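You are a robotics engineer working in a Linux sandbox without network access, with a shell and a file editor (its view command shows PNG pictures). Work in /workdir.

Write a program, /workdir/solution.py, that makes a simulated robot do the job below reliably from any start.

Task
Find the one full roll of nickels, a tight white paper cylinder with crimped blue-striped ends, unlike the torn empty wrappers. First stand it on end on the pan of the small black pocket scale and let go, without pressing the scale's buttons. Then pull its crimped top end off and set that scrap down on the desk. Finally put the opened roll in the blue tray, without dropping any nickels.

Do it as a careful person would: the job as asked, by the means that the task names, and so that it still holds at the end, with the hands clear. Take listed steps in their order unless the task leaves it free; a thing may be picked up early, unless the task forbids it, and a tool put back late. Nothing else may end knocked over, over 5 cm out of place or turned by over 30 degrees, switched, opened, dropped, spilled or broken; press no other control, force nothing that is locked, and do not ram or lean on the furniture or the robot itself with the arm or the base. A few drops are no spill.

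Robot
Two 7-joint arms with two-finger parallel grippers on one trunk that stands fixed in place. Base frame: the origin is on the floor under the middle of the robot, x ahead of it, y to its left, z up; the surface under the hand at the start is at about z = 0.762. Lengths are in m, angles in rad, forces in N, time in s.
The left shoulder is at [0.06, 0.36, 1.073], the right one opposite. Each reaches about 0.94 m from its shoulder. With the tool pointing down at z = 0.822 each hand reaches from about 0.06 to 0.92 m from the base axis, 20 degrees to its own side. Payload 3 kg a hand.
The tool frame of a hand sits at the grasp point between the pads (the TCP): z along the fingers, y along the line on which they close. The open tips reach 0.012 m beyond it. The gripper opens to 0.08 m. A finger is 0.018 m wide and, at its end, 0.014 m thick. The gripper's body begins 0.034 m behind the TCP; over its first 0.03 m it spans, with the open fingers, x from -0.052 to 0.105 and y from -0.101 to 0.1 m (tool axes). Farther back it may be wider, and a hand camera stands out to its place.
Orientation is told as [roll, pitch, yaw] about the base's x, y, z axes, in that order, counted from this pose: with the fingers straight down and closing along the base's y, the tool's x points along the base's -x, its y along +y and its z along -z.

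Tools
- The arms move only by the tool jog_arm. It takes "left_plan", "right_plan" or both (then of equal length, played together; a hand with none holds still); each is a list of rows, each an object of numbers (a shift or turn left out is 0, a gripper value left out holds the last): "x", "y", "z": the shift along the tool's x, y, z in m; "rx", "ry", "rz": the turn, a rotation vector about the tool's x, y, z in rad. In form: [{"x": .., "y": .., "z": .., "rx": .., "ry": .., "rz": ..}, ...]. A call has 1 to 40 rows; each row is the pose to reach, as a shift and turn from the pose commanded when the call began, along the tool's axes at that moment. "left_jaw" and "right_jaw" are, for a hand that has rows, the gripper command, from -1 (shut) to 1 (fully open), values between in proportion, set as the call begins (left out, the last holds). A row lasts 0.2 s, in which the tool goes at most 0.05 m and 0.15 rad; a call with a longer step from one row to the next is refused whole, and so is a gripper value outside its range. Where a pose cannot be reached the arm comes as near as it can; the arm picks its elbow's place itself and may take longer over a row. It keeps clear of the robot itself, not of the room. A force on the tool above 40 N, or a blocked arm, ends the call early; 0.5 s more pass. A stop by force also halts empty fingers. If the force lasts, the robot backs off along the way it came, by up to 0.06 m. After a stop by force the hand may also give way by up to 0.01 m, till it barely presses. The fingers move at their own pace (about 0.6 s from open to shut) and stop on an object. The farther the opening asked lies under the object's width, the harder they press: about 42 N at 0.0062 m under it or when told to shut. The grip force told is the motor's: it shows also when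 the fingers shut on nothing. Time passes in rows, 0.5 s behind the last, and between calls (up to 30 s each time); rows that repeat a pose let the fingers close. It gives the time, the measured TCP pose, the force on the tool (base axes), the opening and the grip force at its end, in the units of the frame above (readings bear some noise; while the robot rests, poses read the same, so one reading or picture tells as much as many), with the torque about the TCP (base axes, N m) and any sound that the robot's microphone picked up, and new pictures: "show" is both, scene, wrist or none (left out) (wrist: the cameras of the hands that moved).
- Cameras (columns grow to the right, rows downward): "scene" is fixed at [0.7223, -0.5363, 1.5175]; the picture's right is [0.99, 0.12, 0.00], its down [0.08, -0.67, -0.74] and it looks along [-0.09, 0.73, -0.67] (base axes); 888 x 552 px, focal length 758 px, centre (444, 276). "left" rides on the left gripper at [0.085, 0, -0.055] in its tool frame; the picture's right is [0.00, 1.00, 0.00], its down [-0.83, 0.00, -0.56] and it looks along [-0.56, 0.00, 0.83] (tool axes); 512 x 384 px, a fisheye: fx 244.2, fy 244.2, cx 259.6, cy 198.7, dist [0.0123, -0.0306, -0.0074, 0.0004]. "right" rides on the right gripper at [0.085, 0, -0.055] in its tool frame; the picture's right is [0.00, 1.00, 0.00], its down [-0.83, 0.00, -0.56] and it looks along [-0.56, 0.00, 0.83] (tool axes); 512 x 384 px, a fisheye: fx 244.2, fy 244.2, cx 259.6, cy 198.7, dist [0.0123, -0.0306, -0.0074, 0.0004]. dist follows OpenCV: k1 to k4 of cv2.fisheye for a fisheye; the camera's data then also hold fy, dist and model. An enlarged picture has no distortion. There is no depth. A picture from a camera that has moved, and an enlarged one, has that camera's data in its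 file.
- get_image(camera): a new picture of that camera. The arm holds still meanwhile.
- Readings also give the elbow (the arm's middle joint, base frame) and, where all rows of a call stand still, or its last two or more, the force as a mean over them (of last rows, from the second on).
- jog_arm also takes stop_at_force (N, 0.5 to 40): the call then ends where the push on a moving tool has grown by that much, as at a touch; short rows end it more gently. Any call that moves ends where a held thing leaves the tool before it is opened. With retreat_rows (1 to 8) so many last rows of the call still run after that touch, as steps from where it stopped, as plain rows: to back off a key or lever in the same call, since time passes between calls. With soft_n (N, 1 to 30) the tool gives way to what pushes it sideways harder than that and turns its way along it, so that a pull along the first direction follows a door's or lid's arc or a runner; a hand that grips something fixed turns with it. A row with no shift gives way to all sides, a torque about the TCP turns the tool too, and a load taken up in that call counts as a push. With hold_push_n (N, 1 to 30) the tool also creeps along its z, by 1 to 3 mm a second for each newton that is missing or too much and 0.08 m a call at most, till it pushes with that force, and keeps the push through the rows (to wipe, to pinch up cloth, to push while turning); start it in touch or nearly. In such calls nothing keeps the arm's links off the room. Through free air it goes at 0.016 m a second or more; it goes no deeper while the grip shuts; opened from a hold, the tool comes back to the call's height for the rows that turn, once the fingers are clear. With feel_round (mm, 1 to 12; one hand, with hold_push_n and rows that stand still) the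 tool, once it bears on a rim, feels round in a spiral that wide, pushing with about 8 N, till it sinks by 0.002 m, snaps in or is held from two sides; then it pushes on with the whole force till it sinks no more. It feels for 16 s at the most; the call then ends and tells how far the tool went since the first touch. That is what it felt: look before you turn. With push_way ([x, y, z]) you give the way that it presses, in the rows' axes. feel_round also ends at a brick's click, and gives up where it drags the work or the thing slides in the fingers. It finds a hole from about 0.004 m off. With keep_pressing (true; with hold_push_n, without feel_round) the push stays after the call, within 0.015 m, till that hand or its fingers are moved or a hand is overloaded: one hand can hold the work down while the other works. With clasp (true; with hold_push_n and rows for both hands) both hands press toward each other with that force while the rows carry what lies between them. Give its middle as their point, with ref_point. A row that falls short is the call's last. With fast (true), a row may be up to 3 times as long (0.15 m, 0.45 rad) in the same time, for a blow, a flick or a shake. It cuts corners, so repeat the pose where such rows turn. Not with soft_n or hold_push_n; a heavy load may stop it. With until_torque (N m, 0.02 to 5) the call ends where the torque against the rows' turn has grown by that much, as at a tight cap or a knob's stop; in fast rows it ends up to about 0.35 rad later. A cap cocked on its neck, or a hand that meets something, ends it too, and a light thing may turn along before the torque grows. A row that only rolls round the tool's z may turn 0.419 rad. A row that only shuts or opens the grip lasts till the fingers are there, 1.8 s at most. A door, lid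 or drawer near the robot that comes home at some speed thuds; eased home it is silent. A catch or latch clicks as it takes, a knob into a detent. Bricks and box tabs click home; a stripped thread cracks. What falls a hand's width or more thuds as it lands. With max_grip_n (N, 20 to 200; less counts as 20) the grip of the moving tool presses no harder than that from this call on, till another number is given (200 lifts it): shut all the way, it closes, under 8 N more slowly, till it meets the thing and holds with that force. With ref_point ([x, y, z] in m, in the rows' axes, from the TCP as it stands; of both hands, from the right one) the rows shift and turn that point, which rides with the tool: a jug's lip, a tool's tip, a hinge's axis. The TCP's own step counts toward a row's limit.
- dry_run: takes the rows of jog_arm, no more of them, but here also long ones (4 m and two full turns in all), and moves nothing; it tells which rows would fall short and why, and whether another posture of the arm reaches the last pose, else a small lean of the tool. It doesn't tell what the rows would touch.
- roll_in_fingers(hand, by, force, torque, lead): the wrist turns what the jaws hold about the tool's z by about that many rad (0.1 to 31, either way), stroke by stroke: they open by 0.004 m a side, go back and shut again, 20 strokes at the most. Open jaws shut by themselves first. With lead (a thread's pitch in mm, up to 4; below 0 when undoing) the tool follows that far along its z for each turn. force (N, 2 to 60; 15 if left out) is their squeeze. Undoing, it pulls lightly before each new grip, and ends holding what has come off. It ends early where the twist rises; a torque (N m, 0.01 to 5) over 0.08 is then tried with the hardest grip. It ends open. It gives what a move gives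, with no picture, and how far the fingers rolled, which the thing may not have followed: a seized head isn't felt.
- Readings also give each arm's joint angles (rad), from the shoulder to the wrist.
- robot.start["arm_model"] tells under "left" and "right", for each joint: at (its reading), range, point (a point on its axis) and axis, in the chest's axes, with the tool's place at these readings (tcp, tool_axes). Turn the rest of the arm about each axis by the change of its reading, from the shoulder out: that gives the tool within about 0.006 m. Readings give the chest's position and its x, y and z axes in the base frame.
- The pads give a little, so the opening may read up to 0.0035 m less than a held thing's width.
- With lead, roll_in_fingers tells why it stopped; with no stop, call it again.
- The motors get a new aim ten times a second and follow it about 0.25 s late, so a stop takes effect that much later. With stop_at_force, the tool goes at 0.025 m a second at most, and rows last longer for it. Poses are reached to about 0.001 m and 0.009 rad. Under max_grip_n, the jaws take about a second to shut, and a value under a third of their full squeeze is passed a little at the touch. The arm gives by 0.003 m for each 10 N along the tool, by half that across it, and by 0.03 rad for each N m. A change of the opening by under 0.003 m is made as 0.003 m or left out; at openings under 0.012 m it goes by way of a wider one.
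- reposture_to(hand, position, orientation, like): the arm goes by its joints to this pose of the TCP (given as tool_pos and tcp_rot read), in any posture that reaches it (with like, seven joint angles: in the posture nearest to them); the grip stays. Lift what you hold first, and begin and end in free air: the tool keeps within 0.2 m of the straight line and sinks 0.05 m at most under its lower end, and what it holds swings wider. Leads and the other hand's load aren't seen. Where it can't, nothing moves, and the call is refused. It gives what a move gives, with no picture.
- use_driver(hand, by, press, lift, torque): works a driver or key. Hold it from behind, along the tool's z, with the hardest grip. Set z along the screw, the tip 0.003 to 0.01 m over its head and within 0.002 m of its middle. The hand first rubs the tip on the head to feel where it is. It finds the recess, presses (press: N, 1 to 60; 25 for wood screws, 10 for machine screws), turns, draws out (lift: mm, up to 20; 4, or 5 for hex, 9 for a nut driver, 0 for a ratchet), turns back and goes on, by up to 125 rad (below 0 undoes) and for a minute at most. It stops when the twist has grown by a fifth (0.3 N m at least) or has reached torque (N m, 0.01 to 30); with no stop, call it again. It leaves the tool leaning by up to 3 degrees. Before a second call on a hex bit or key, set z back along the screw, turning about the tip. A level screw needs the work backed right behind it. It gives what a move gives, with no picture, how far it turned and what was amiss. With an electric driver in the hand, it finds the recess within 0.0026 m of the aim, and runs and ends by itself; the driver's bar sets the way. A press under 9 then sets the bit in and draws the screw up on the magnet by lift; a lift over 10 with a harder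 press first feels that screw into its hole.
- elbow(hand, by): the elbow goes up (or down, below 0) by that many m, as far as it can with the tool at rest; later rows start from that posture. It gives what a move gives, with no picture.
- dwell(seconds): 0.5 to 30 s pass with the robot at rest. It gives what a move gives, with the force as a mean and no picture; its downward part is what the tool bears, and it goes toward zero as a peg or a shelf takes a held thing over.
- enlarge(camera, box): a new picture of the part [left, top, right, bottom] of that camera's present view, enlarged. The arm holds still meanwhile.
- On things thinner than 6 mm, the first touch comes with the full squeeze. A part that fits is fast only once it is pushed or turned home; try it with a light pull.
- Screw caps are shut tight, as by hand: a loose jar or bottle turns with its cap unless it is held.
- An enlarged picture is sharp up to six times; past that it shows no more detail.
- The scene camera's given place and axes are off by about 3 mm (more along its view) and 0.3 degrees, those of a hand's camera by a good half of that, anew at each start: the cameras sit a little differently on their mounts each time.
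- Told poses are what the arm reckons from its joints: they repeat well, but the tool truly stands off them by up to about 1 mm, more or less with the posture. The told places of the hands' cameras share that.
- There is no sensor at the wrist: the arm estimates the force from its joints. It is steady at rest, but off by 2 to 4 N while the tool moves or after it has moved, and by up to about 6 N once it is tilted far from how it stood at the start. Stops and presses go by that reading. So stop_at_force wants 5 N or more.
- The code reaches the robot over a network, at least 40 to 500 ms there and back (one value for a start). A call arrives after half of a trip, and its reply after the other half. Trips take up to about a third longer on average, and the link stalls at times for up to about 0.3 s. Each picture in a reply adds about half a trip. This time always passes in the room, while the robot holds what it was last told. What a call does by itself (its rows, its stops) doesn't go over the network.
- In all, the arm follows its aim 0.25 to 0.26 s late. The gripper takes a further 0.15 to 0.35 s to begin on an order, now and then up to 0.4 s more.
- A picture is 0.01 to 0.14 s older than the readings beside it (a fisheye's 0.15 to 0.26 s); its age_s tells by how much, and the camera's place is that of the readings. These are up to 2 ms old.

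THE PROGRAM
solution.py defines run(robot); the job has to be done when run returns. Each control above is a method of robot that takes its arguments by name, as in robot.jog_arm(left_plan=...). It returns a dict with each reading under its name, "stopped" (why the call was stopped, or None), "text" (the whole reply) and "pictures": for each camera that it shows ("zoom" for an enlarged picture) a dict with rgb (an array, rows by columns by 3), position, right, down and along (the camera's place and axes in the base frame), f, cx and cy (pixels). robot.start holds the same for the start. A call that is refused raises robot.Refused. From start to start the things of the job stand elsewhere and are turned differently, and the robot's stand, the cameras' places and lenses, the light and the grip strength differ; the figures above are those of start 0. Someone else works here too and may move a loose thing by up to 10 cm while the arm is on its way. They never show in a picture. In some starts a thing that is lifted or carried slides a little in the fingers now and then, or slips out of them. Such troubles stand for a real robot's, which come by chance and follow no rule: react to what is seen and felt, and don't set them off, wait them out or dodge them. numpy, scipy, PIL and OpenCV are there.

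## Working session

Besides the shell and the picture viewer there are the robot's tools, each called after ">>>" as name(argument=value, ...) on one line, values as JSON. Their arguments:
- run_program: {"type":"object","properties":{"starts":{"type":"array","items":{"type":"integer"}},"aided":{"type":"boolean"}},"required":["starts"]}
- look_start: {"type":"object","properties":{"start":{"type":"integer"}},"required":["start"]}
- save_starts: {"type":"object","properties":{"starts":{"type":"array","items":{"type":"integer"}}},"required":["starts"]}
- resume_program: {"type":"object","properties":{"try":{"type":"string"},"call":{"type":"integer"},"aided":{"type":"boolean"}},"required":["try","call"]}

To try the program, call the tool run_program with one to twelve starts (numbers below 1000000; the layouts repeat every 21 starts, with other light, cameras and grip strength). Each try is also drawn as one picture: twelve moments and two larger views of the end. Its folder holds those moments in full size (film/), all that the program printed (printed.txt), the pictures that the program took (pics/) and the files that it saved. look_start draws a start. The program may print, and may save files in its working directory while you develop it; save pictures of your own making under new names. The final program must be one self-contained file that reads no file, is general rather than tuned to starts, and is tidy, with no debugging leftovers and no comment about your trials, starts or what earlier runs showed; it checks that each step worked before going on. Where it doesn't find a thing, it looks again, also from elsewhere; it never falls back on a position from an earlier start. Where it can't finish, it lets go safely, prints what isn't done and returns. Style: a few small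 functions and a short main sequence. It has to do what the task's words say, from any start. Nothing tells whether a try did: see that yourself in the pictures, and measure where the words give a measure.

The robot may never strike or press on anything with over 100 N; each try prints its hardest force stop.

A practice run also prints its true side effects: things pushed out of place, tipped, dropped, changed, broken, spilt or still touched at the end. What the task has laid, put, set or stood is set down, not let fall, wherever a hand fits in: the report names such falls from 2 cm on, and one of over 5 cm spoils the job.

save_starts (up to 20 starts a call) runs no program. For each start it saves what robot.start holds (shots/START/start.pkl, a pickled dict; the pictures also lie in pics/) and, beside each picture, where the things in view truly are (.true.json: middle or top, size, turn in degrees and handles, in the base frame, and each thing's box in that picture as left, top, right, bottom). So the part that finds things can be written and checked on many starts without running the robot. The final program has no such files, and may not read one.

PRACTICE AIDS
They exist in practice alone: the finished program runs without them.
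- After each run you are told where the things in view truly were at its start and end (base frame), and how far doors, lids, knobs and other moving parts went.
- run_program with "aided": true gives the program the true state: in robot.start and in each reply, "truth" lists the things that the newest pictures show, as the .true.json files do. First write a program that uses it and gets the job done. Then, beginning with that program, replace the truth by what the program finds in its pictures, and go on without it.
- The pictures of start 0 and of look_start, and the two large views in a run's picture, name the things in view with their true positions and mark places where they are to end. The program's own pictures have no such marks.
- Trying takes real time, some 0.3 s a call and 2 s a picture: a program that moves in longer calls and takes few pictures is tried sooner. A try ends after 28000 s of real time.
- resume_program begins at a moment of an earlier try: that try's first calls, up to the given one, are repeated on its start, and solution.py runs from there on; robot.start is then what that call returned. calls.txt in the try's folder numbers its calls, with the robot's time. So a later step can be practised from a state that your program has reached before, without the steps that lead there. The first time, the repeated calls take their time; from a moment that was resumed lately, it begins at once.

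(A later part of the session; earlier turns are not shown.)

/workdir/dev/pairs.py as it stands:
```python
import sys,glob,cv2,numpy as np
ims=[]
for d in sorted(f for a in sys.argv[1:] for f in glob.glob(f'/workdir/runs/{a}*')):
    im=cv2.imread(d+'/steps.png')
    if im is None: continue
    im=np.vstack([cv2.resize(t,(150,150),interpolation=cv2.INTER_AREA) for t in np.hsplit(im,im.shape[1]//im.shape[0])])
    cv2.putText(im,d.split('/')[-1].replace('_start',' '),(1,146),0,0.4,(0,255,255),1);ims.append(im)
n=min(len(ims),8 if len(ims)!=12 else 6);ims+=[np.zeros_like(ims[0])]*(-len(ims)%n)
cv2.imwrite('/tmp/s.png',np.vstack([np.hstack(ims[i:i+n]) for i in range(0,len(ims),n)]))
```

>>> run_program(starts=[352484,812833,861304,161989,293678,400314], aided=true)

```text
start 352484: the program ran to its end; ended at 79 s after 54 calls; force stops 0; side effects: roll is still touched; roll/cap is still touched; picture: runs/054_start352484/film.png
truly, at the start (base frame, m): nickel roll middle [0.873, -0.007, 0.803], turned -90.0 degrees; scale pan top [0.75, 0.22, 0.78], turned -90.0 degrees; coin tray middle [0.55, 0.029, 0.776], turned 180.0 degrees; nickel middle [0.648, -0.201, 0.763], turned -90.0 degrees; nickel middle [0.65, -0.26, 0.763], turned -80.0 degrees; small loupe lens middle [0.713, -0.278, 0.771], turned to -0.0 degrees (shut 0.0, open -170.0); nickel middle [0.651, -0.137, 0.763], turned -10.0 degrees; nickel middle [0.65, -0.327, 0.763], turned -100.0 degrees; folding loupe middle [0.72, -0.269, 0.771], turned -90.0 degrees; large loupe lens middle [0.734, -0.237, 0.771], turned to -145.0 degrees (shut 0.0, open -170.0); nickel middle [0.649, -0.113, 0.763], turned -5.0 degrees; nickel middle [0.649, -0.35, 0.763], turned -75.0 degrees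; nickel middle [0.649, -0.373, 0.763], turned -85.0 degrees; nickel middle [0.648, -0.086, 0.763], turned -12.0 degrees; nickel middle [0.646, -0.06, 0.763], turned -20.0 degrees; nickel middle [0.644, -0.036, 0.763], turned -15.0 degrees
truly, at the end (base frame, m): nickel roll middle [0.545, 0.027, 0.87], turned -26.0 degrees; scale pan top [0.75, 0.22, 0.78], turned -90.0 degrees; coin tray middle [0.55, 0.029, 0.776], turned 180.0 degrees; crimped wrapper end middle [0.455, 0.116, 0.936], turned 19.0 degrees; nickel middle [0.644, -0.036, 0.763], turned -15.0 degrees; nickel middle [0.646, -0.06, 0.763], turned -20.0 degrees; nickel middle [0.648, -0.086, 0.763], turned -12.0 degrees; nickel middle [0.649, -0.113, 0.763], turned -5.0 degrees; nickel middle [0.651, -0.137, 0.763], turned -10.0 degrees; scale tare button middle [0.678, 0.192, 0.775], slid to -0.0 (shut 0.0, open 0.002); nickel middle [0.648, -0.201, 0.763], turned -90.0 degrees; scale power button middle [0.678, 0.248, 0.775], slid to -0.0 (shut 0.0, open 0.002); pocket scale middle [0.73, 0.22, 0.767], turned -90.0 degrees; scale pan middle [0.75, 0.22, 0.779], slid to 0.0 (shut 0.0, open 0.003); nickel middle [0.65, -0.26, 0.763], turned -80.0 degrees; large loupe lens middle [0.734, -0.237, 0.771], turned to -145.0 degrees (shut 0.0, open -170.0)
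truly, parts that move: small loupe lens turns from 0 (shut) to -170 (open) degrees: -0 at the start, -0 to -0 on the way, -0 at the end; large loupe lens turns from 0 (shut) to -170 (open) degrees: -145 at the start, -145 to -145 on the way, -145 at the end; scale power button slides from 0 (shut) to 2 (open) mm: -0 at the start, -0 to -0 on the way, -0 at the end; focus ring turns from 0 (shut) to 180 (open) degrees: 0 at the start, 0 to 0 on the way, 0 at the end; scale tare button slides from 0 (shut) to 2 (open) mm: -0 at the start, -0 to -0 on the way, -0 at the end; coin case lid turns from 0 (shut) to 105 (open) degrees: -0 at the start, -0 to -0 on the way, -0 at the end; scale pan slides from 0 (shut) to 3 (open) mm: 0 at the start, 0 to 2.9 on the way, 0 at the end; microscope power button slides from 0 (shut) to 2 (open) mm: -0 at the start, -0 to -0 on the way, -0 at the end
0.011 heard: pop True None 1.9

start 812833: the program ran to its end; ended at 78 s after 54 calls; force stops 0; side effects: roll is still touched; roll/cap is still touched; picture: runs/054_start812833/film.png
truly, at the start (base frame, m): nickel roll middle [0.873, -0.007, 0.803], turned -90.0 degrees; scale pan top [0.75, 0.22, 0.78], turned -90.0 degrees; coin tray middle [0.548, -0.01, 0.776], turned 44.0 degrees; focus ring middle [0.788, 0.39, 0.896], turned to 0.0 degrees (shut 0.0, open 180.0); scale power button middle [0.678, 0.248, 0.775], slid to -0.0 (shut 0.0, open 0.002); scale tare button middle [0.678, 0.192, 0.775], slid to -0.0 (shut 0.0, open 0.002); coin microscope middle [0.8, 0.39, 0.896], turned -90.0 degrees; coin case lid middle [0.569, 0.535, 0.785], turned to -0.0 degrees (shut 0.0, open 105.0); microscope power button middle [0.742, 0.335,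 0.777], slid to -0.0 (shut 0.0, open 0.002); nickel middle [0.602, 0.519, 0.773], turned -70.0 degrees; coin case middle [0.57, 0.535, 0.77], turned -90.0 degrees; pocket scale middle [0.73, 0.22, 0.767], turned -90.0 degrees; scale pan middle [0.75, 0.22, 0.779], slid to 0.0 (shut 0.0, open 0.003); nickel middle [0.602, 0.551, 0.773], turned -80.0 degrees; nickel middle [0.65, -0.26, 0.763], turned -80.0 degrees; nickel middle [0.648, -0.201, 0.763], turned -90.0 degrees
truly, at the end (base frame, m): nickel roll middle [0.546, -0.015, 0.869], turned -28.0 degrees; scale pan top [0.75, 0.22, 0.78], turned -90.0 degrees; coin tray middle [0.548, -0.01, 0.776], turned 44.0 degrees; crimped wrapper end middle [0.456, 0.075, 0.935], turned 17.0 degrees; nickel middle [0.644, -0.036, 0.763], turned -15.0 degrees; nickel middle [0.646, -0.06, 0.763], turned -20.0 degrees; nickel middle [0.648, -0.086, 0.763], turned -12.0 degrees; nickel middle [0.649, -0.113, 0.763], turned -5.0 degrees; nickel middle [0.651, -0.137, 0.763], turned -10.0 degrees; nickel middle [0.648, -0.201, 0.763], turned -90.0 degrees; scale tare button middle [0.678, 0.192, 0.775], slid to -0.0 (shut 0.0, open 0.002); nickel middle [0.65, -0.26, 0.763], turned -80.0 degrees; large loupe lens middle [0.734, -0.237, 0.771], turned to -145.0 degrees (shut 0.0, open -170.0); scale power button middle [0.678, 0.248, 0.775], slid to -0.0 (shut 0.0, open 0.002); folding loupe middle [0.72, -0.269, 0.771], turned -90.0 degrees; pocket scale middle [0.73, 0.22, 0.767], turned -90.0 degrees
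truly, parts that move: focus ring turns from 0 (shut) to 180 (open) degrees: 0 at the start, 0 to 0 on the way, 0 at the end; scale power button slides from 0 (shut) to 2 (open) mm: -0 at the start, -0 to -0 on the way, -0 at the end; scale tare button slides from 0 (shut) to 2 (open) mm: -0 at the start, -0 to -0 on the way, -0 at the end; coin case lid turns from 0 (shut) to 105 (open) degrees: -0 at the start, -0 to -0 on the way, -0 at the end; microscope power button slides from 0 (shut) to 2 (open) mm: -0 at the start, -0 to -0 on the way, -0 at the end; scale pan slides from 0 (shut) to 3 (open) mm: 0 at the start, 0 to 2.9 on the way, 0 at the end; small loupe lens turns from 0 (shut) to -170 (open) degrees: -0 at the start, -0 to -0 on the way, -0 at the end; large loupe lens turns from 0 (shut) to -170 (open) degrees: -145 at the start, -145 to -145 on the way, -145 at the end
0.011 heard: pop True None 1.8

start 861304: the program ran to its end; ended at 100 s after 54 calls; force stops 0; side effects: roll is still touched; roll/cap is still touched; picture: runs/054_start861304/film.png
truly, at the start (base frame, m): nickel roll middle [0.873, -0.057, 0.803], turned -90.0 degrees; scale pan top [0.75, 0.17, 0.78], turned -90.0 degrees; coin tray middle [0.529, -0.037, 0.776], turned -91.0 degrees; scale power button middle [0.678, 0.198, 0.775], slid to -0.0 (shut 0.0, open 0.002); focus ring middle [0.788, 0.34, 0.896], turned to 0.0 degrees (shut 0.0, open 180.0); scale tare button middle [0.678, 0.142, 0.775], slid to -0.0 (shut 0.0, open 0.002); microscope power button middle [0.742, 0.285, 0.777], slid to -0.0 (shut 0.0, open 0.002); coin microscope middle [0.8, 0.34, 0.896], turned -90.0 degrees; pocket scale middle [0.73, 0.17, 0.767], turned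 -90.0 degrees; scale pan middle [0.75, 0.17, 0.779], slid to 0.0 (shut 0.0, open 0.003); coin case lid middle [0.569, 0.485, 0.785], turned to -0.0 degrees (shut 0.0, open 105.0); nickel middle [0.602, 0.469, 0.773], turned -70.0 degrees; nickel middle [0.648, -0.251, 0.763], turned -90.0 degrees; coin case middle [0.57, 0.485, 0.77], turned -90.0 degrees; nickel middle [0.65, -0.31, 0.763], turned -80.0 degrees; nickel middle [0.651, -0.187, 0.763], turned -10.0 degrees
truly, at the end (base frame, m): nickel roll middle [0.524, -0.038, 0.869], turned -24.0 degrees; scale pan top [0.75, 0.17, 0.78], turned -90.0 degrees; coin tray middle [0.529, -0.037, 0.776], turned -91.0 degrees; crimped wrapper end middle [0.434, 0.05, 0.936], turned 20.0 degrees; nickel middle [0.644, -0.086, 0.763], turned -15.0 degrees; nickel middle [0.646, -0.11, 0.763], turned -20.0 degrees; nickel middle [0.648, -0.136, 0.763], turned -12.0 degrees; nickel middle [0.649, -0.163, 0.763], turned -5.0 degrees; nickel middle [0.651, -0.187, 0.763], turned -10.0 degrees; nickel middle [0.648, -0.251, 0.763], turned -90.0 degrees; scale tare button middle [0.678, 0.142, 0.775], slid to -0.0 (shut 0.0, open 0.002); scale power button middle [0.678, 0.198, 0.775], slid to -0.0 (shut 0.0, open 0.002); nickel middle [0.65, -0.31, 0.763], turned -80.0 degrees; pocket scale middle [0.73, 0.17, 0.767], turned -90.0 degrees; scale pan middle [0.75, 0.17, 0.779], slid to 0.0 (shut 0.0, open 0.003); large loupe lens middle [0.734, -0.287, 0.771], turned to -145.0 degrees (shut 0.0, open -170.0)
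truly, parts that move: scale power button slides from 0 (shut) to 2 (open) mm: -0 at the start, -0 to -0 on the way, -0 at the end; focus ring turns from 0 (shut) to 180 (open) degrees: 0 at the start, 0 to 0 on the way, 0 at the end; scale tare button slides from 0 (shut) to 2 (open) mm: -0 at the start, -0 to -0 on the way, -0 at the end; microscope power button slides from 0 (shut) to 2 (open) mm: -0 at the start, -0 to -0 on the way, -0 at the end; scale pan slides from 0 (shut) to 3 (open) mm: 0 at the start, 0 to 2.8 on the way, 0 at the end; coin case lid turns from 0 (shut) to 105 (open) degrees: -0 at the start, -0 to -0 on the way, -0 at the end; large loupe lens turns from 0 (shut) to -170 (open) degrees: -145 at the start, -145 to -145 on the way, -145 at the end
0.011 heard: pop True None 2.9

start 161989: the program ran to its end; ended at 66 s after 54 calls; force stops 0; side effects: roll is still touched; roll/cap is still touched; picture: runs/054_start161989/film.png
truly, at the start (base frame, m): nickel roll middle [0.873, -0.057, 0.803], turned -90.0 degrees; scale pan top [0.75, 0.17, 0.78], turned -90.0 degrees; coin tray middle [0.547, -0.036, 0.776], turned -70.0 degrees; scale power button middle [0.678, 0.198, 0.775], slid to -0.0 (shut 0.0, open 0.002); scale tare button middle [0.678, 0.142, 0.775], slid to -0.0 (shut 0.0, open 0.002); focus ring middle [0.788, 0.34, 0.896], turned to 0.0 degrees (shut 0.0, open 180.0); pocket scale middle [0.73, 0.17, 0.767], turned -90.0 degrees; scale pan middle [0.75, 0.17, 0.779], slid to 0.0 (shut 0.0, open 0.003); microscope power button middle [0.742, 0.285, 0.777], slid to -0.0 (shut 0.0, open 0.002); coin microscope middle [0.8, 0.34, 0.896], turned -90.0 degrees; nickel middle [0.648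, -0.251, 0.763], turned -90.0 degrees; nickel middle [0.65, -0.31, 0.763], turned -80.0 degrees; coin case lid middle [0.569, 0.485, 0.785], turned to -0.0 degrees (shut 0.0, open 105.0); nickel middle [0.602, 0.469, 0.773], turned -70.0 degrees; nickel middle [0.651, -0.187, 0.763], turned -10.0 degrees; nickel middle [0.65, -0.377, 0.763], turned -100.0 degrees
truly, at the end (base frame, m): nickel roll middle [0.542, -0.044, 0.871], turned -23.0 degrees; scale pan top [0.75, 0.17, 0.78], turned -90.0 degrees; coin tray middle [0.547, -0.036, 0.776], turned -70.0 degrees; crimped wrapper end middle [0.453, 0.045, 0.938], turned 22.0 degrees; nickel middle [0.644, -0.086, 0.763], turned -15.0 degrees; nickel middle [0.646, -0.11, 0.763], turned -20.0 degrees; nickel middle [0.648, -0.136, 0.763], turned -12.0 degrees; nickel middle [0.649, -0.163, 0.763], turned -5.0 degrees; nickel middle [0.651, -0.187, 0.763], turned -10.0 degrees; scale tare button middle [0.678, 0.142, 0.775], slid to -0.0 (shut 0.0, open 0.002); nickel middle [0.648, -0.251, 0.763], turned -90.0 degrees; scale power button middle [0.678, 0.198, 0.775], slid to -0.0 (shut 0.0, open 0.002); pocket scale middle [0.73, 0.17, 0.767], turned -90.0 degrees; scale pan middle [0.75, 0.17, 0.779], slid to 0.0 (shut 0.0, open 0.003); large loupe lens middle [0.734, -0.287, 0.771], turned to -145.0 degrees (shut 0.0, open -170.0); folding loupe middle [0.72, -0.319, 0.771], turned -90.0 degrees
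truly, parts that move: scale power button slides from 0 (shut) to 2 (open) mm: -0 at the start, -0 to -0 on the way, -0 at the end; scale tare button slides from 0 (shut) to 2 (open) mm: -0 at the start, -0 to -0 on the way, -0 at the end; focus ring turns from 0 (shut) to 180 (open) degrees: 0 at the start, 0 to 0 on the way, 0 at the end; scale pan slides from 0 (shut) to 3 (open) mm: 0 at the start, 0 to 2.7 on the way, 0 at the end; microscope power button slides from 0 (shut) to 2 (open) mm: -0 at the start, -0 to -0 on the way, -0 at the end; coin case lid turns from 0 (shut) to 105 (open) degrees: -0 at the start, -0 to -0 on the way, -0 at the end; large loupe lens turns from 0 (shut) to -170 (open) degrees: -145 at the start, -145 to -145 on the way, -145 at the end
0.011 heard: pop True None 1.5

start 293678: the program ran to its end; ended at 82 s after 55 calls; force stops 0; side effects: roll is still touched; roll/cap is still touched; picture: runs/054_start293678/film.png
truly, at the start (base frame, m): nickel roll middle [0.873, -0.056, 0.803], turned -90.0 degrees; scale pan top [0.75, 0.17, 0.78], turned -90.0 degrees; coin tray middle [0.548, -0.049, 0.776], turned -16.0 degrees; scale power button middle [0.678, 0.198, 0.775], slid to -0.0 (shut 0.0, open 0.002); scale tare button middle [0.678, 0.142, 0.775], slid to -0.0 (shut 0.0, open 0.002); nickel middle [0.648, -0.251, 0.763], turned -90.0 degrees; nickel middle [0.651, -0.187, 0.763], turned -10.0 degrees; nickel middle [0.651, -0.31, 0.763], turned -80.0 degrees; nickel middle [0.649, -0.162, 0.763], turned -5.0 degrees; nickel middle [0.648, -0.136, 0.763], turned -12.0 degrees; focus ring middle [0.788, 0.34, 0.896], turned to 0.0 degrees (shut 0.0, open 180.0); nickel middle [0.646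, -0.11, 0.763], turned -20.0 degrees; pocket scale middle [0.73, 0.17, 0.767], turned -90.0 degrees; nickel middle [0.65, -0.377, 0.763], turned -100.0 degrees; scale pan middle [0.75, 0.17, 0.779], slid to 0.0 (shut 0.0, open 0.003); nickel middle [0.644, -0.086, 0.763], turned -15.0 degrees
truly, at the end (base frame, m): nickel roll middle [0.548, -0.056, 0.868], turned -21.0 degrees; scale pan top [0.75, 0.17, 0.78], turned -90.0 degrees; coin tray middle [0.548, -0.049, 0.776], turned -16.0 degrees; crimped wrapper end middle [0.461, 0.035, 0.934], turned 24.0 degrees; nickel middle [0.644, -0.086, 0.763], turned -15.0 degrees; nickel middle [0.646, -0.11, 0.763], turned -20.0 degrees; nickel middle [0.648, -0.136, 0.763], turned -12.0 degrees; nickel middle [0.649, -0.162, 0.763], turned -5.0 degrees; nickel middle [0.651, -0.187, 0.763], turned -10.0 degrees; nickel middle [0.648, -0.251, 0.763], turned -90.0 degrees; scale tare button middle [0.678, 0.142, 0.775], slid to -0.0 (shut 0.0, open 0.002); nickel middle [0.651, -0.31, 0.763], turned -80.0 degrees; scale power button middle [0.678, 0.198, 0.775], slid to -0.0 (shut 0.0, open 0.002); pocket scale middle [0.73, 0.17, 0.767], turned -90.0 degrees; large loupe lens middle [0.734, -0.287, 0.771], turned to -145.0 degrees (shut 0.0, open -170.0); scale pan middle [0.75, 0.17, 0.779], slid to 0.0 (shut 0.0, open 0.003)
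truly, parts that move: scale power button slides from 0 (shut) to 2 (open) mm: -0 at the start, -0 to -0 on the way, -0 at the end; scale tare button slides from 0 (shut) to 2 (open) mm: -0 at the start, -0 to -0 on the way, -0 at the end; focus ring turns from 0 (shut) to 180 (open) degrees: 0 at the start, 0 to 0 on the way, 0 at the end; scale pan slides from 0 (shut) to 3 (open) mm: 0 at the start, 0 to 3 on the way, 0 at the end; coin case lid turns from 0 (shut) to 105 (open) degrees: -0 at the start, -0 to -0 on the way, -0 at the end; microscope power button slides from 0 (shut) to 2 (open) mm: -0 at the start, -0 to -0 on the way, -0 at the end; large loupe lens turns from 0 (shut) to -170 (open) degrees: -145 at the start, -145 to -145 on the way, -145 at the end
0.0125 heard: pop True None 1.8

start 400314: the program ran to its end; ended at 73 s after 54 calls; force stops 0; side effects: roll is still touched; roll/cap is still touched; picture: runs/054_start400314/film.png
truly, at the start (base frame, m): nickel roll middle [0.873, -0.057, 0.803], turned -90.0 degrees; scale pan top [0.75, 0.17, 0.78], turned -90.0 degrees; coin tray middle [0.548, -0.111, 0.776], turned 49.0 degrees; focus ring middle [0.788, 0.34, 0.896], turned to 0.0 degrees (shut 0.0, open 180.0); scale power button middle [0.678, 0.198, 0.775], slid to -0.0 (shut 0.0, open 0.002); coin microscope middle [0.8, 0.34, 0.896], turned -90.0 degrees; scale tare button middle [0.678, 0.142, 0.775], slid to -0.0 (shut 0.0, open 0.002); scale pan middle [0.75, 0.17, 0.779], slid to 0.0 (shut 0.0, open 0.003); pocket scale middle [0.73, 0.17, 0.767], turned -90.0 degrees; microscope power button middle [0.742, 0.285, 0.777], slid to -0.0 (shut 0.0, open 0.002); nickel middle [0.648, -0.251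, 0.763], turned -90.0 degrees; crimped wrapper end middle [0.875, -0.058, 0.836], turned -90.0 degrees; nickel middle [0.65, -0.31, 0.763], turned -80.0 degrees; nickel middle [0.651, -0.187, 0.763], turned -10.0 degrees; torn coin wrapper middle [0.95, 0.127, 0.779], turned -90.0 degrees; nickel middle [0.602, 0.469, 0.773], turned -70.0 degrees
truly, at the end (base frame, m): nickel roll middle [0.547, -0.104, 0.867], turned -22.0 degrees; scale pan top [0.75, 0.17, 0.78], turned -90.0 degrees; coin tray middle [0.548, -0.111, 0.776], turned 49.0 degrees; crimped wrapper end middle [0.458, -0.016, 0.933], turned 23.0 degrees; nickel middle [0.646, -0.11, 0.763], turned -20.0 degrees; nickel middle [0.644, -0.086, 0.763], turned -15.0 degrees; nickel middle [0.648, -0.136, 0.763], turned -12.0 degrees; nickel middle [0.649, -0.163, 0.763], turned -5.0 degrees; nickel middle [0.651, -0.187, 0.763], turned -10.0 degrees; nickel middle [0.648, -0.251, 0.763], turned -90.0 degrees; large loupe lens middle [0.734, -0.287, 0.771], turned to -145.0 degrees (shut 0.0, open -170.0); folding loupe middle [0.72, -0.319, 0.771], turned -90.0 degrees; scale tare button middle [0.678, 0.142, 0.775], slid to -0.0 (shut 0.0, open 0.002); scale power button middle [0.678, 0.198, 0.775], slid to -0.0 (shut 0.0, open 0.002); pocket scale middle [0.73, 0.17, 0.767], turned -90.0 degrees; scale pan middle [0.75, 0.17, 0.779], slid to 0.0 (shut 0.0, open 0.003)
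truly, parts that move: focus ring turns from 0 (shut) to 180 (open) degrees: 0 at the start, 0 to 0 on the way, 0 at the end; scale power button slides from 0 (shut) to 2 (open) mm: -0 at the start, -0 to -0 on the way, -0 at the end; scale tare button slides from 0 (shut) to 2 (open) mm: -0 at the start, -0 to -0 on the way, -0 at the end; scale pan slides from 0 (shut) to 3 (open) mm: 0 at the start, 0 to 2.8 on the way, 0 at the end; microscope power button slides from 0 (shut) to 2 (open) mm: -0 at the start, -0 to -0 on the way, -0 at the end; coin case lid turns from 0 (shut) to 105 (open) degrees: -0 at the start, -0 to -0 on the way, -0 at the end; large loupe lens turns from 0 (shut) to -170 (open) degrees: -145 at the start, -145 to -145 on the way, -145 at the end; small loupe lens turns from 0 (shut) to -170 (open) degrees: -0 at the start, -0 to -0 on the way, -0 at the end
0.011 heard: pop True None 1.6
```

```bash
cd /workdir && python3 dev/pairs.py 054
```

```text
(no output)
```

View /tmp/s.png

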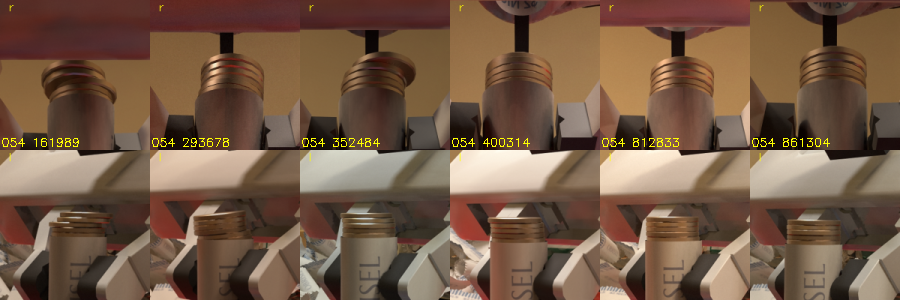

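```bash
cd /workdir && nproc && cat > dev/toy.py <<'EOF'
import mujoco, numpy as np, sys
from multiprocessing import Pool
def model(n=40, shape='cyl', tc=0.005, imp='0.95 0.99 0.001', dt=0.002, mu=0.4, clear=0.0003, cone='elliptic', multi='enable', h=0.00195):
    r=0.0106; H=(n-4)*h
    walls=''.join(f'<geom type="box" size="0.0005 0.003 {H/2}" pos="{(r+clear+0.0005)*np.cos(a)} {(r+clear+0.0005)*np.sin(a)} {H/2}" euler="0 0 {np.degrees(a)}"/>' for a in np.arange(12)*np.pi/6)
    V=' '.join(f'{r*np.cos(a)} {r*np.sin(a)} {z}' for a in np.arange(12)*np.pi/6 for z in (-h/2,h/2))
    g=f'<geom type="cylinder" size="{r} {h/2}" mass="0.005"/>' if shape=='cyl' else '<geom type="mesh" mesh="c" mass="0.005"/>'
    coins=''.join(f'<body pos="0 0 {(i+.5)*h}"><freejoint/>{g}</body>' for i in range(n))
    return mujoco.MjModel.from_xml_string(f'''<mujoco><option timestep="{dt}" cone="{cone}" integrator="implicitfast"><flag multiccd="{multi}"/></option>
<default><geom solref="{tc} 1" solimp="{imp}" friction="{mu} 0.005 0.0001"/></default><asset><mesh name="c" vertex="{V}"/></asset>
<worldbody><body><joint type="slide" axis="0 0 1" armature="100"/><geom type="box" size="0.012 0.012 0.002" pos="0 0 -0.002" mass="0.01"/>{walls}</body>{coins}</worldbody></mujoco>''')
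def sim(a):
    k,v,gap,seed=a; m=model(**k); d=mujoco.MjData(m); R=np.random.default_rng(seed); n=m.nbody-2
    t=R.normal(0,0.005,2); m.opt.gravity[:]=[9.81*t[0],9.81*t[1],-9.81]
    for i in range(n):
        d.qpos[1+7*i+2]+=gap*(i+1); d.qpos[1+7*i:3+7*i]+=R.normal(0,1e-6,2)
        d.qvel[1+6*i+2]=v
    z=[]
    for s in range(int(0.5/m.opt.timestep)):
        d.qpos[0]=0;d.qvel[0]=0;mujoco.mj_step(m,d);z.append(d.qpos[1+7*(n-1)+2])
    z=np.array(z);P=d.qpos[1:].reshape(-1,7)
    return np.linalg.norm(P[-4:,:2],axis=1).max()*1000,(z.min()-z[-1])*1000,(z[z.argmin():].max()-z[-1])*1000,(z[-1]-(n-.5)*0.00195)*1000
if __name__=='__main__':
    with Pool() as p:
        for k in (dict(n=10),dict(n=10,shape='mesh'),dict(n=40),dict(n=40,shape='mesh')):
          for gap in (0,0.0002):
            print(k,gap,' | '.join(f'v{v}: '+str(np.median(p.map(sim,[(k,v,gap,s) for s in range(4)]),0).round(1)) for v in (0,0.12,0.245,0.4)),flush=True)
EOF
timeout 550 python3 dev/toy.py
```

```text
2
{'n': 10} 0 v0: [ 0.  -1.9  0.  -0.3] | v0.12: [ 0.2 -3.8  1.4 -0.3] | v0.245: [  0.3  -4.1   1.6 -12.1] | v0.4: [  2.   -1.1   2.1 -14.9]
{'n': 10} 0.0002 v0: [ 0.1 -1.3  0.  -0.3] | v0.12: [ 0.1 -2.4  0.  -0.3] | v0.245: [  0.3  -1.8   2.4 -13.4] | v0.4: [  0.3  -1.4   1.5 -15.1]
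{'n': 10, 'shape': 'mesh'} 0 v0: [  0.3  -2.3   2.1 -14.1] | v0.12: [  0.3  -2.1   3.3 -14.2] | v0.245: [  0.3  -3.5   2.5 -13.4] | v0.4: [  0.3  -3.    1.5 -13.6]
{'n': 10, 'shape': 'mesh'} 0.0002 v0: [  0.4  -2.6   2.9 -14.3] | v0.12: [  0.3  -4.    2.4 -13.4] | v0.245: [  0.3  -2.5   2.1 -14. ] | v0.4: [  0.3  -3.    0.7 -14.1]
{'n': 40} 0 v0: [  0.2  -1.7   1.  -74.5] | v0.12: [  0.3  -6.6   5.  -65.9] | v0.245: [  0.2  -4.2   7.3 -66.5] | v0.4: [  0.3  -1.6   1.2 -65.9]
{'n': 40} 0.0002 v0: [  0.2  -3.3   2.4 -68.2] | v0.12: [  0.3  -3.5   3.3 -68.3] | v0.245: [  0.2  -1.6   3.7 -69.5] | v0.4: [  0.2  -4.3   2.3 -63.7]
{'n': 40, 'shape': 'mesh'} 0 v0: [  0.3  -3.5   2.9 -69.8] | v0.12: [  0.3  -3.3   3.1 -69.5] | v0.245: [  0.3  -2.    1.6 -70.5] | v0.4: [  0.3  -1.9   2.1 -67.1]
```

```bash
cd /workdir && cat > dev/toy2.py <<'EOF'
from toy import *
if __name__=='__main__':
    with Pool() as p:
        for n in (6,14):
         for shape in ('cyl','mesh'):
          for tc,imp,dt in ((0.004,'0.99 0.999 0.001',0.002),(0.002,'0.95 0.99 0.001',0.001)):
           for multi in ('enable','disable'):
            for gap in (-0.0002,0.0001):
              k=dict(n=n,shape=shape,tc=tc,imp=imp,dt=dt,multi=multi)
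              print(n,shape,tc,multi[0],gap,' | '.join(str(np.median(p.map(sim,[(k,v,gap,s) for s in range(4)]),0).round(1)[[0,3]]) for v in (0,0.12,0.245,0.4)),flush=True)
EOF
cd dev && timeout 570 python3 toy2.py
```

```text
6 cyl 0.004 e -0.0002 [ 0. -0.] | [ 0. -0.] | [ 0.1 -0. ] | [ 0.2 -0. ]
6 cyl 0.004 e 0.0001 [ 0. -0.] | [ 0. -0.] | [ 0.2 -0. ] | [ 0.3 -5.6]
6 cyl 0.004 d -0.0002 [ 0.3 -8.2] | [ 0.3 -8.3] | [ 0.3 -7.7] | [ 0.3 -8.6]
6 cyl 0.004 d 0.0001 [ 0.3 -8.2] | [ 0.3 -8.2] | [ 0.3 -8.2] | [ 0.3 -8.5]
6 cyl 0.002 e -0.0002 [ 0. -0.] | [ 0. -0.] | [ 0.1 -0. ] | [ 0.2 -0. ]
6 cyl 0.002 e 0.0001 [ 0. -0.] | [ 0. -0.] | [ 0.1 -0. ] | [ 0.3 -0. ]
6 cyl 0.002 d -0.0002 [ 0.5 -4.4] | [ 0.3 -4.2] | [ 0.4 -4.2] | [ 0.3 -4.2]
6 cyl 0.002 d 0.0001 [ 0.3 -3.9] | [ 0.4 -4.4] | [ 0.4 -4.3] | [ 0.3 -4.2]
6 mesh 0.004 e -0.0002 [ 0.3 -8.2] | [ 0.3 -8.2] | [ 0.3 -8.2] | [ 0.3 -8. ]
6 mesh 0.004 e 0.0001 [ 0.3 -8.3] | [ 0.3 -8.2] | [ 0.3 -8.4] | [ 0.3 -8.2]
6 mesh 0.004 d -0.0002 [ 0.3 -7.8] | [ 0.3 -6.9] | [ 0.3 -8.7] | [ 0.3 -8.6]
6 mesh 0.004 d 0.0001 [ 0.3 -8.3] | [ 0.3 -8. ] | [ 0.3 -8.5] | [ 0.3 -8. ]
6 mesh 0.002 e -0.0002 [0.1 0. ] | [ 0.5 -3.8] | [ 0.4 -3.7] | [ 0.4 -3. ]
6 mesh 0.002 e 0.0001 [0. 0.] | [0.1 0. ] | [0.1 0. ] | [ 0.3 -3.5]
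6 mesh 0.002 d -0.0002 [ 0.5 -3.6] | [ 0.9 -3.8] | [ 0.8 -2.9] | [ 0.8 -3.4]
6 mesh 0.002 d 0.0001 [ 0.8 -3.5] | [ 0.9 -3.6] | [ 1.  -3.5] | [ 1.2 -3. ]
14 cyl 0.004 e -0.0002 [ 0.1 -0.1] | [ 0.1 -0.1] | [ 0.1 -0.1] | [ 0.2 -0.1]
14 cyl 0.004 e 0.0001 [ 0.1 -0.1] | [ 0.4 -0.1] | [  0.3 -18.2] | [  0.3 -20.9]
14 cyl 0.004 d -0.0002 [  0.3 -21.8] | [  0.3 -22.8] | [  0.3 -23.4] | [  0.3 -22.3]
14 cyl 0.004 d 0.0001 [  0.3 -21.8] | [  0.3 -22.5] | [  0.3 -21.8] | [  0.3 -21.8]
14 cyl 0.002 e -0.0002 [ 0.2 -0.1] | [ 0.2 -0.1] | [ 0.2 -0.1] | [ 0.2 -0.1]
14 cyl 0.002 e 0.0001 [ 0.  -0.1] | [ 0.1 -0.1] | [ 0.4 -0.1] | [ 0.3 -8.3]
14 cyl 0.002 d -0.0002 [  0.3 -16.3] | [  0.3 -16.6] | [  0.3 -16. ] | [  0.3 -15. ]
14 cyl 0.002 d 0.0001 [  0.3 -16.5] | [  0.3 -16.3] | [  0.3 -15.8] | [  0.3 -15.7]
14 mesh 0.004 e -0.0002 [  0.3 -22. ] | [  0.3 -21.7] | [  0.3 -22.6] | [  0.3 -22.7]
14 mesh 0.004 e 0.0001 [  0.3 -21.7] | [  0.3 -21.8] | [  0.3 -22.3] | [ 16.3 -22.3]
14 mesh 0.004 d -0.0002 [  0.4 -21.8] | [  0.4 -22.3] | [  0.3 -21.9] | [  0.3 -22.4]
14 mesh 0.004 d 0.0001 [  0.4 -21.9] | [  0.3 -22.5] | [  0.3 -22.4] | [  0.3 -22.3]
14 mesh 0.002 e -0.0002 [  0.3 -14.5] | [  0.4 -15.4] | [  0.3 -13.8] | [  0.4 -13.7]
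14 mesh 0.002 e 0.0001 [  0.2 -13.5] | [  0.4 -14.5] | [  0.4 -14.8] | [  0.3 -14.5]
14 mesh 0.002 d -0.0002 [  0.4 -15.7] | [  0.4 -15.6] | [  0.3 -15.2] | [  0.3 -14.6]
14 mesh 0.002 d 0.0001 [  0.3 -15.5] | [  0.3 -15.2] | [  0.4 -15.4] | [  0.3 -14.8]
```

```bash
cd /workdir && sed -i 's/^STEPS = .*/STEPS = [0.045, 0.049, 0.049, 0.049, 0.049]/' dev/exp_b.py && tail -2 dev/exp_b.py && cat dev/main_v5.py dev/exp_b.py > solution.py
```

```text
STEPS = [0.045, 0.049, 0.049, 0.049, 0.049]
PARTED = [0.011, 0.011, 0.021, 0.022, 0.022]
```

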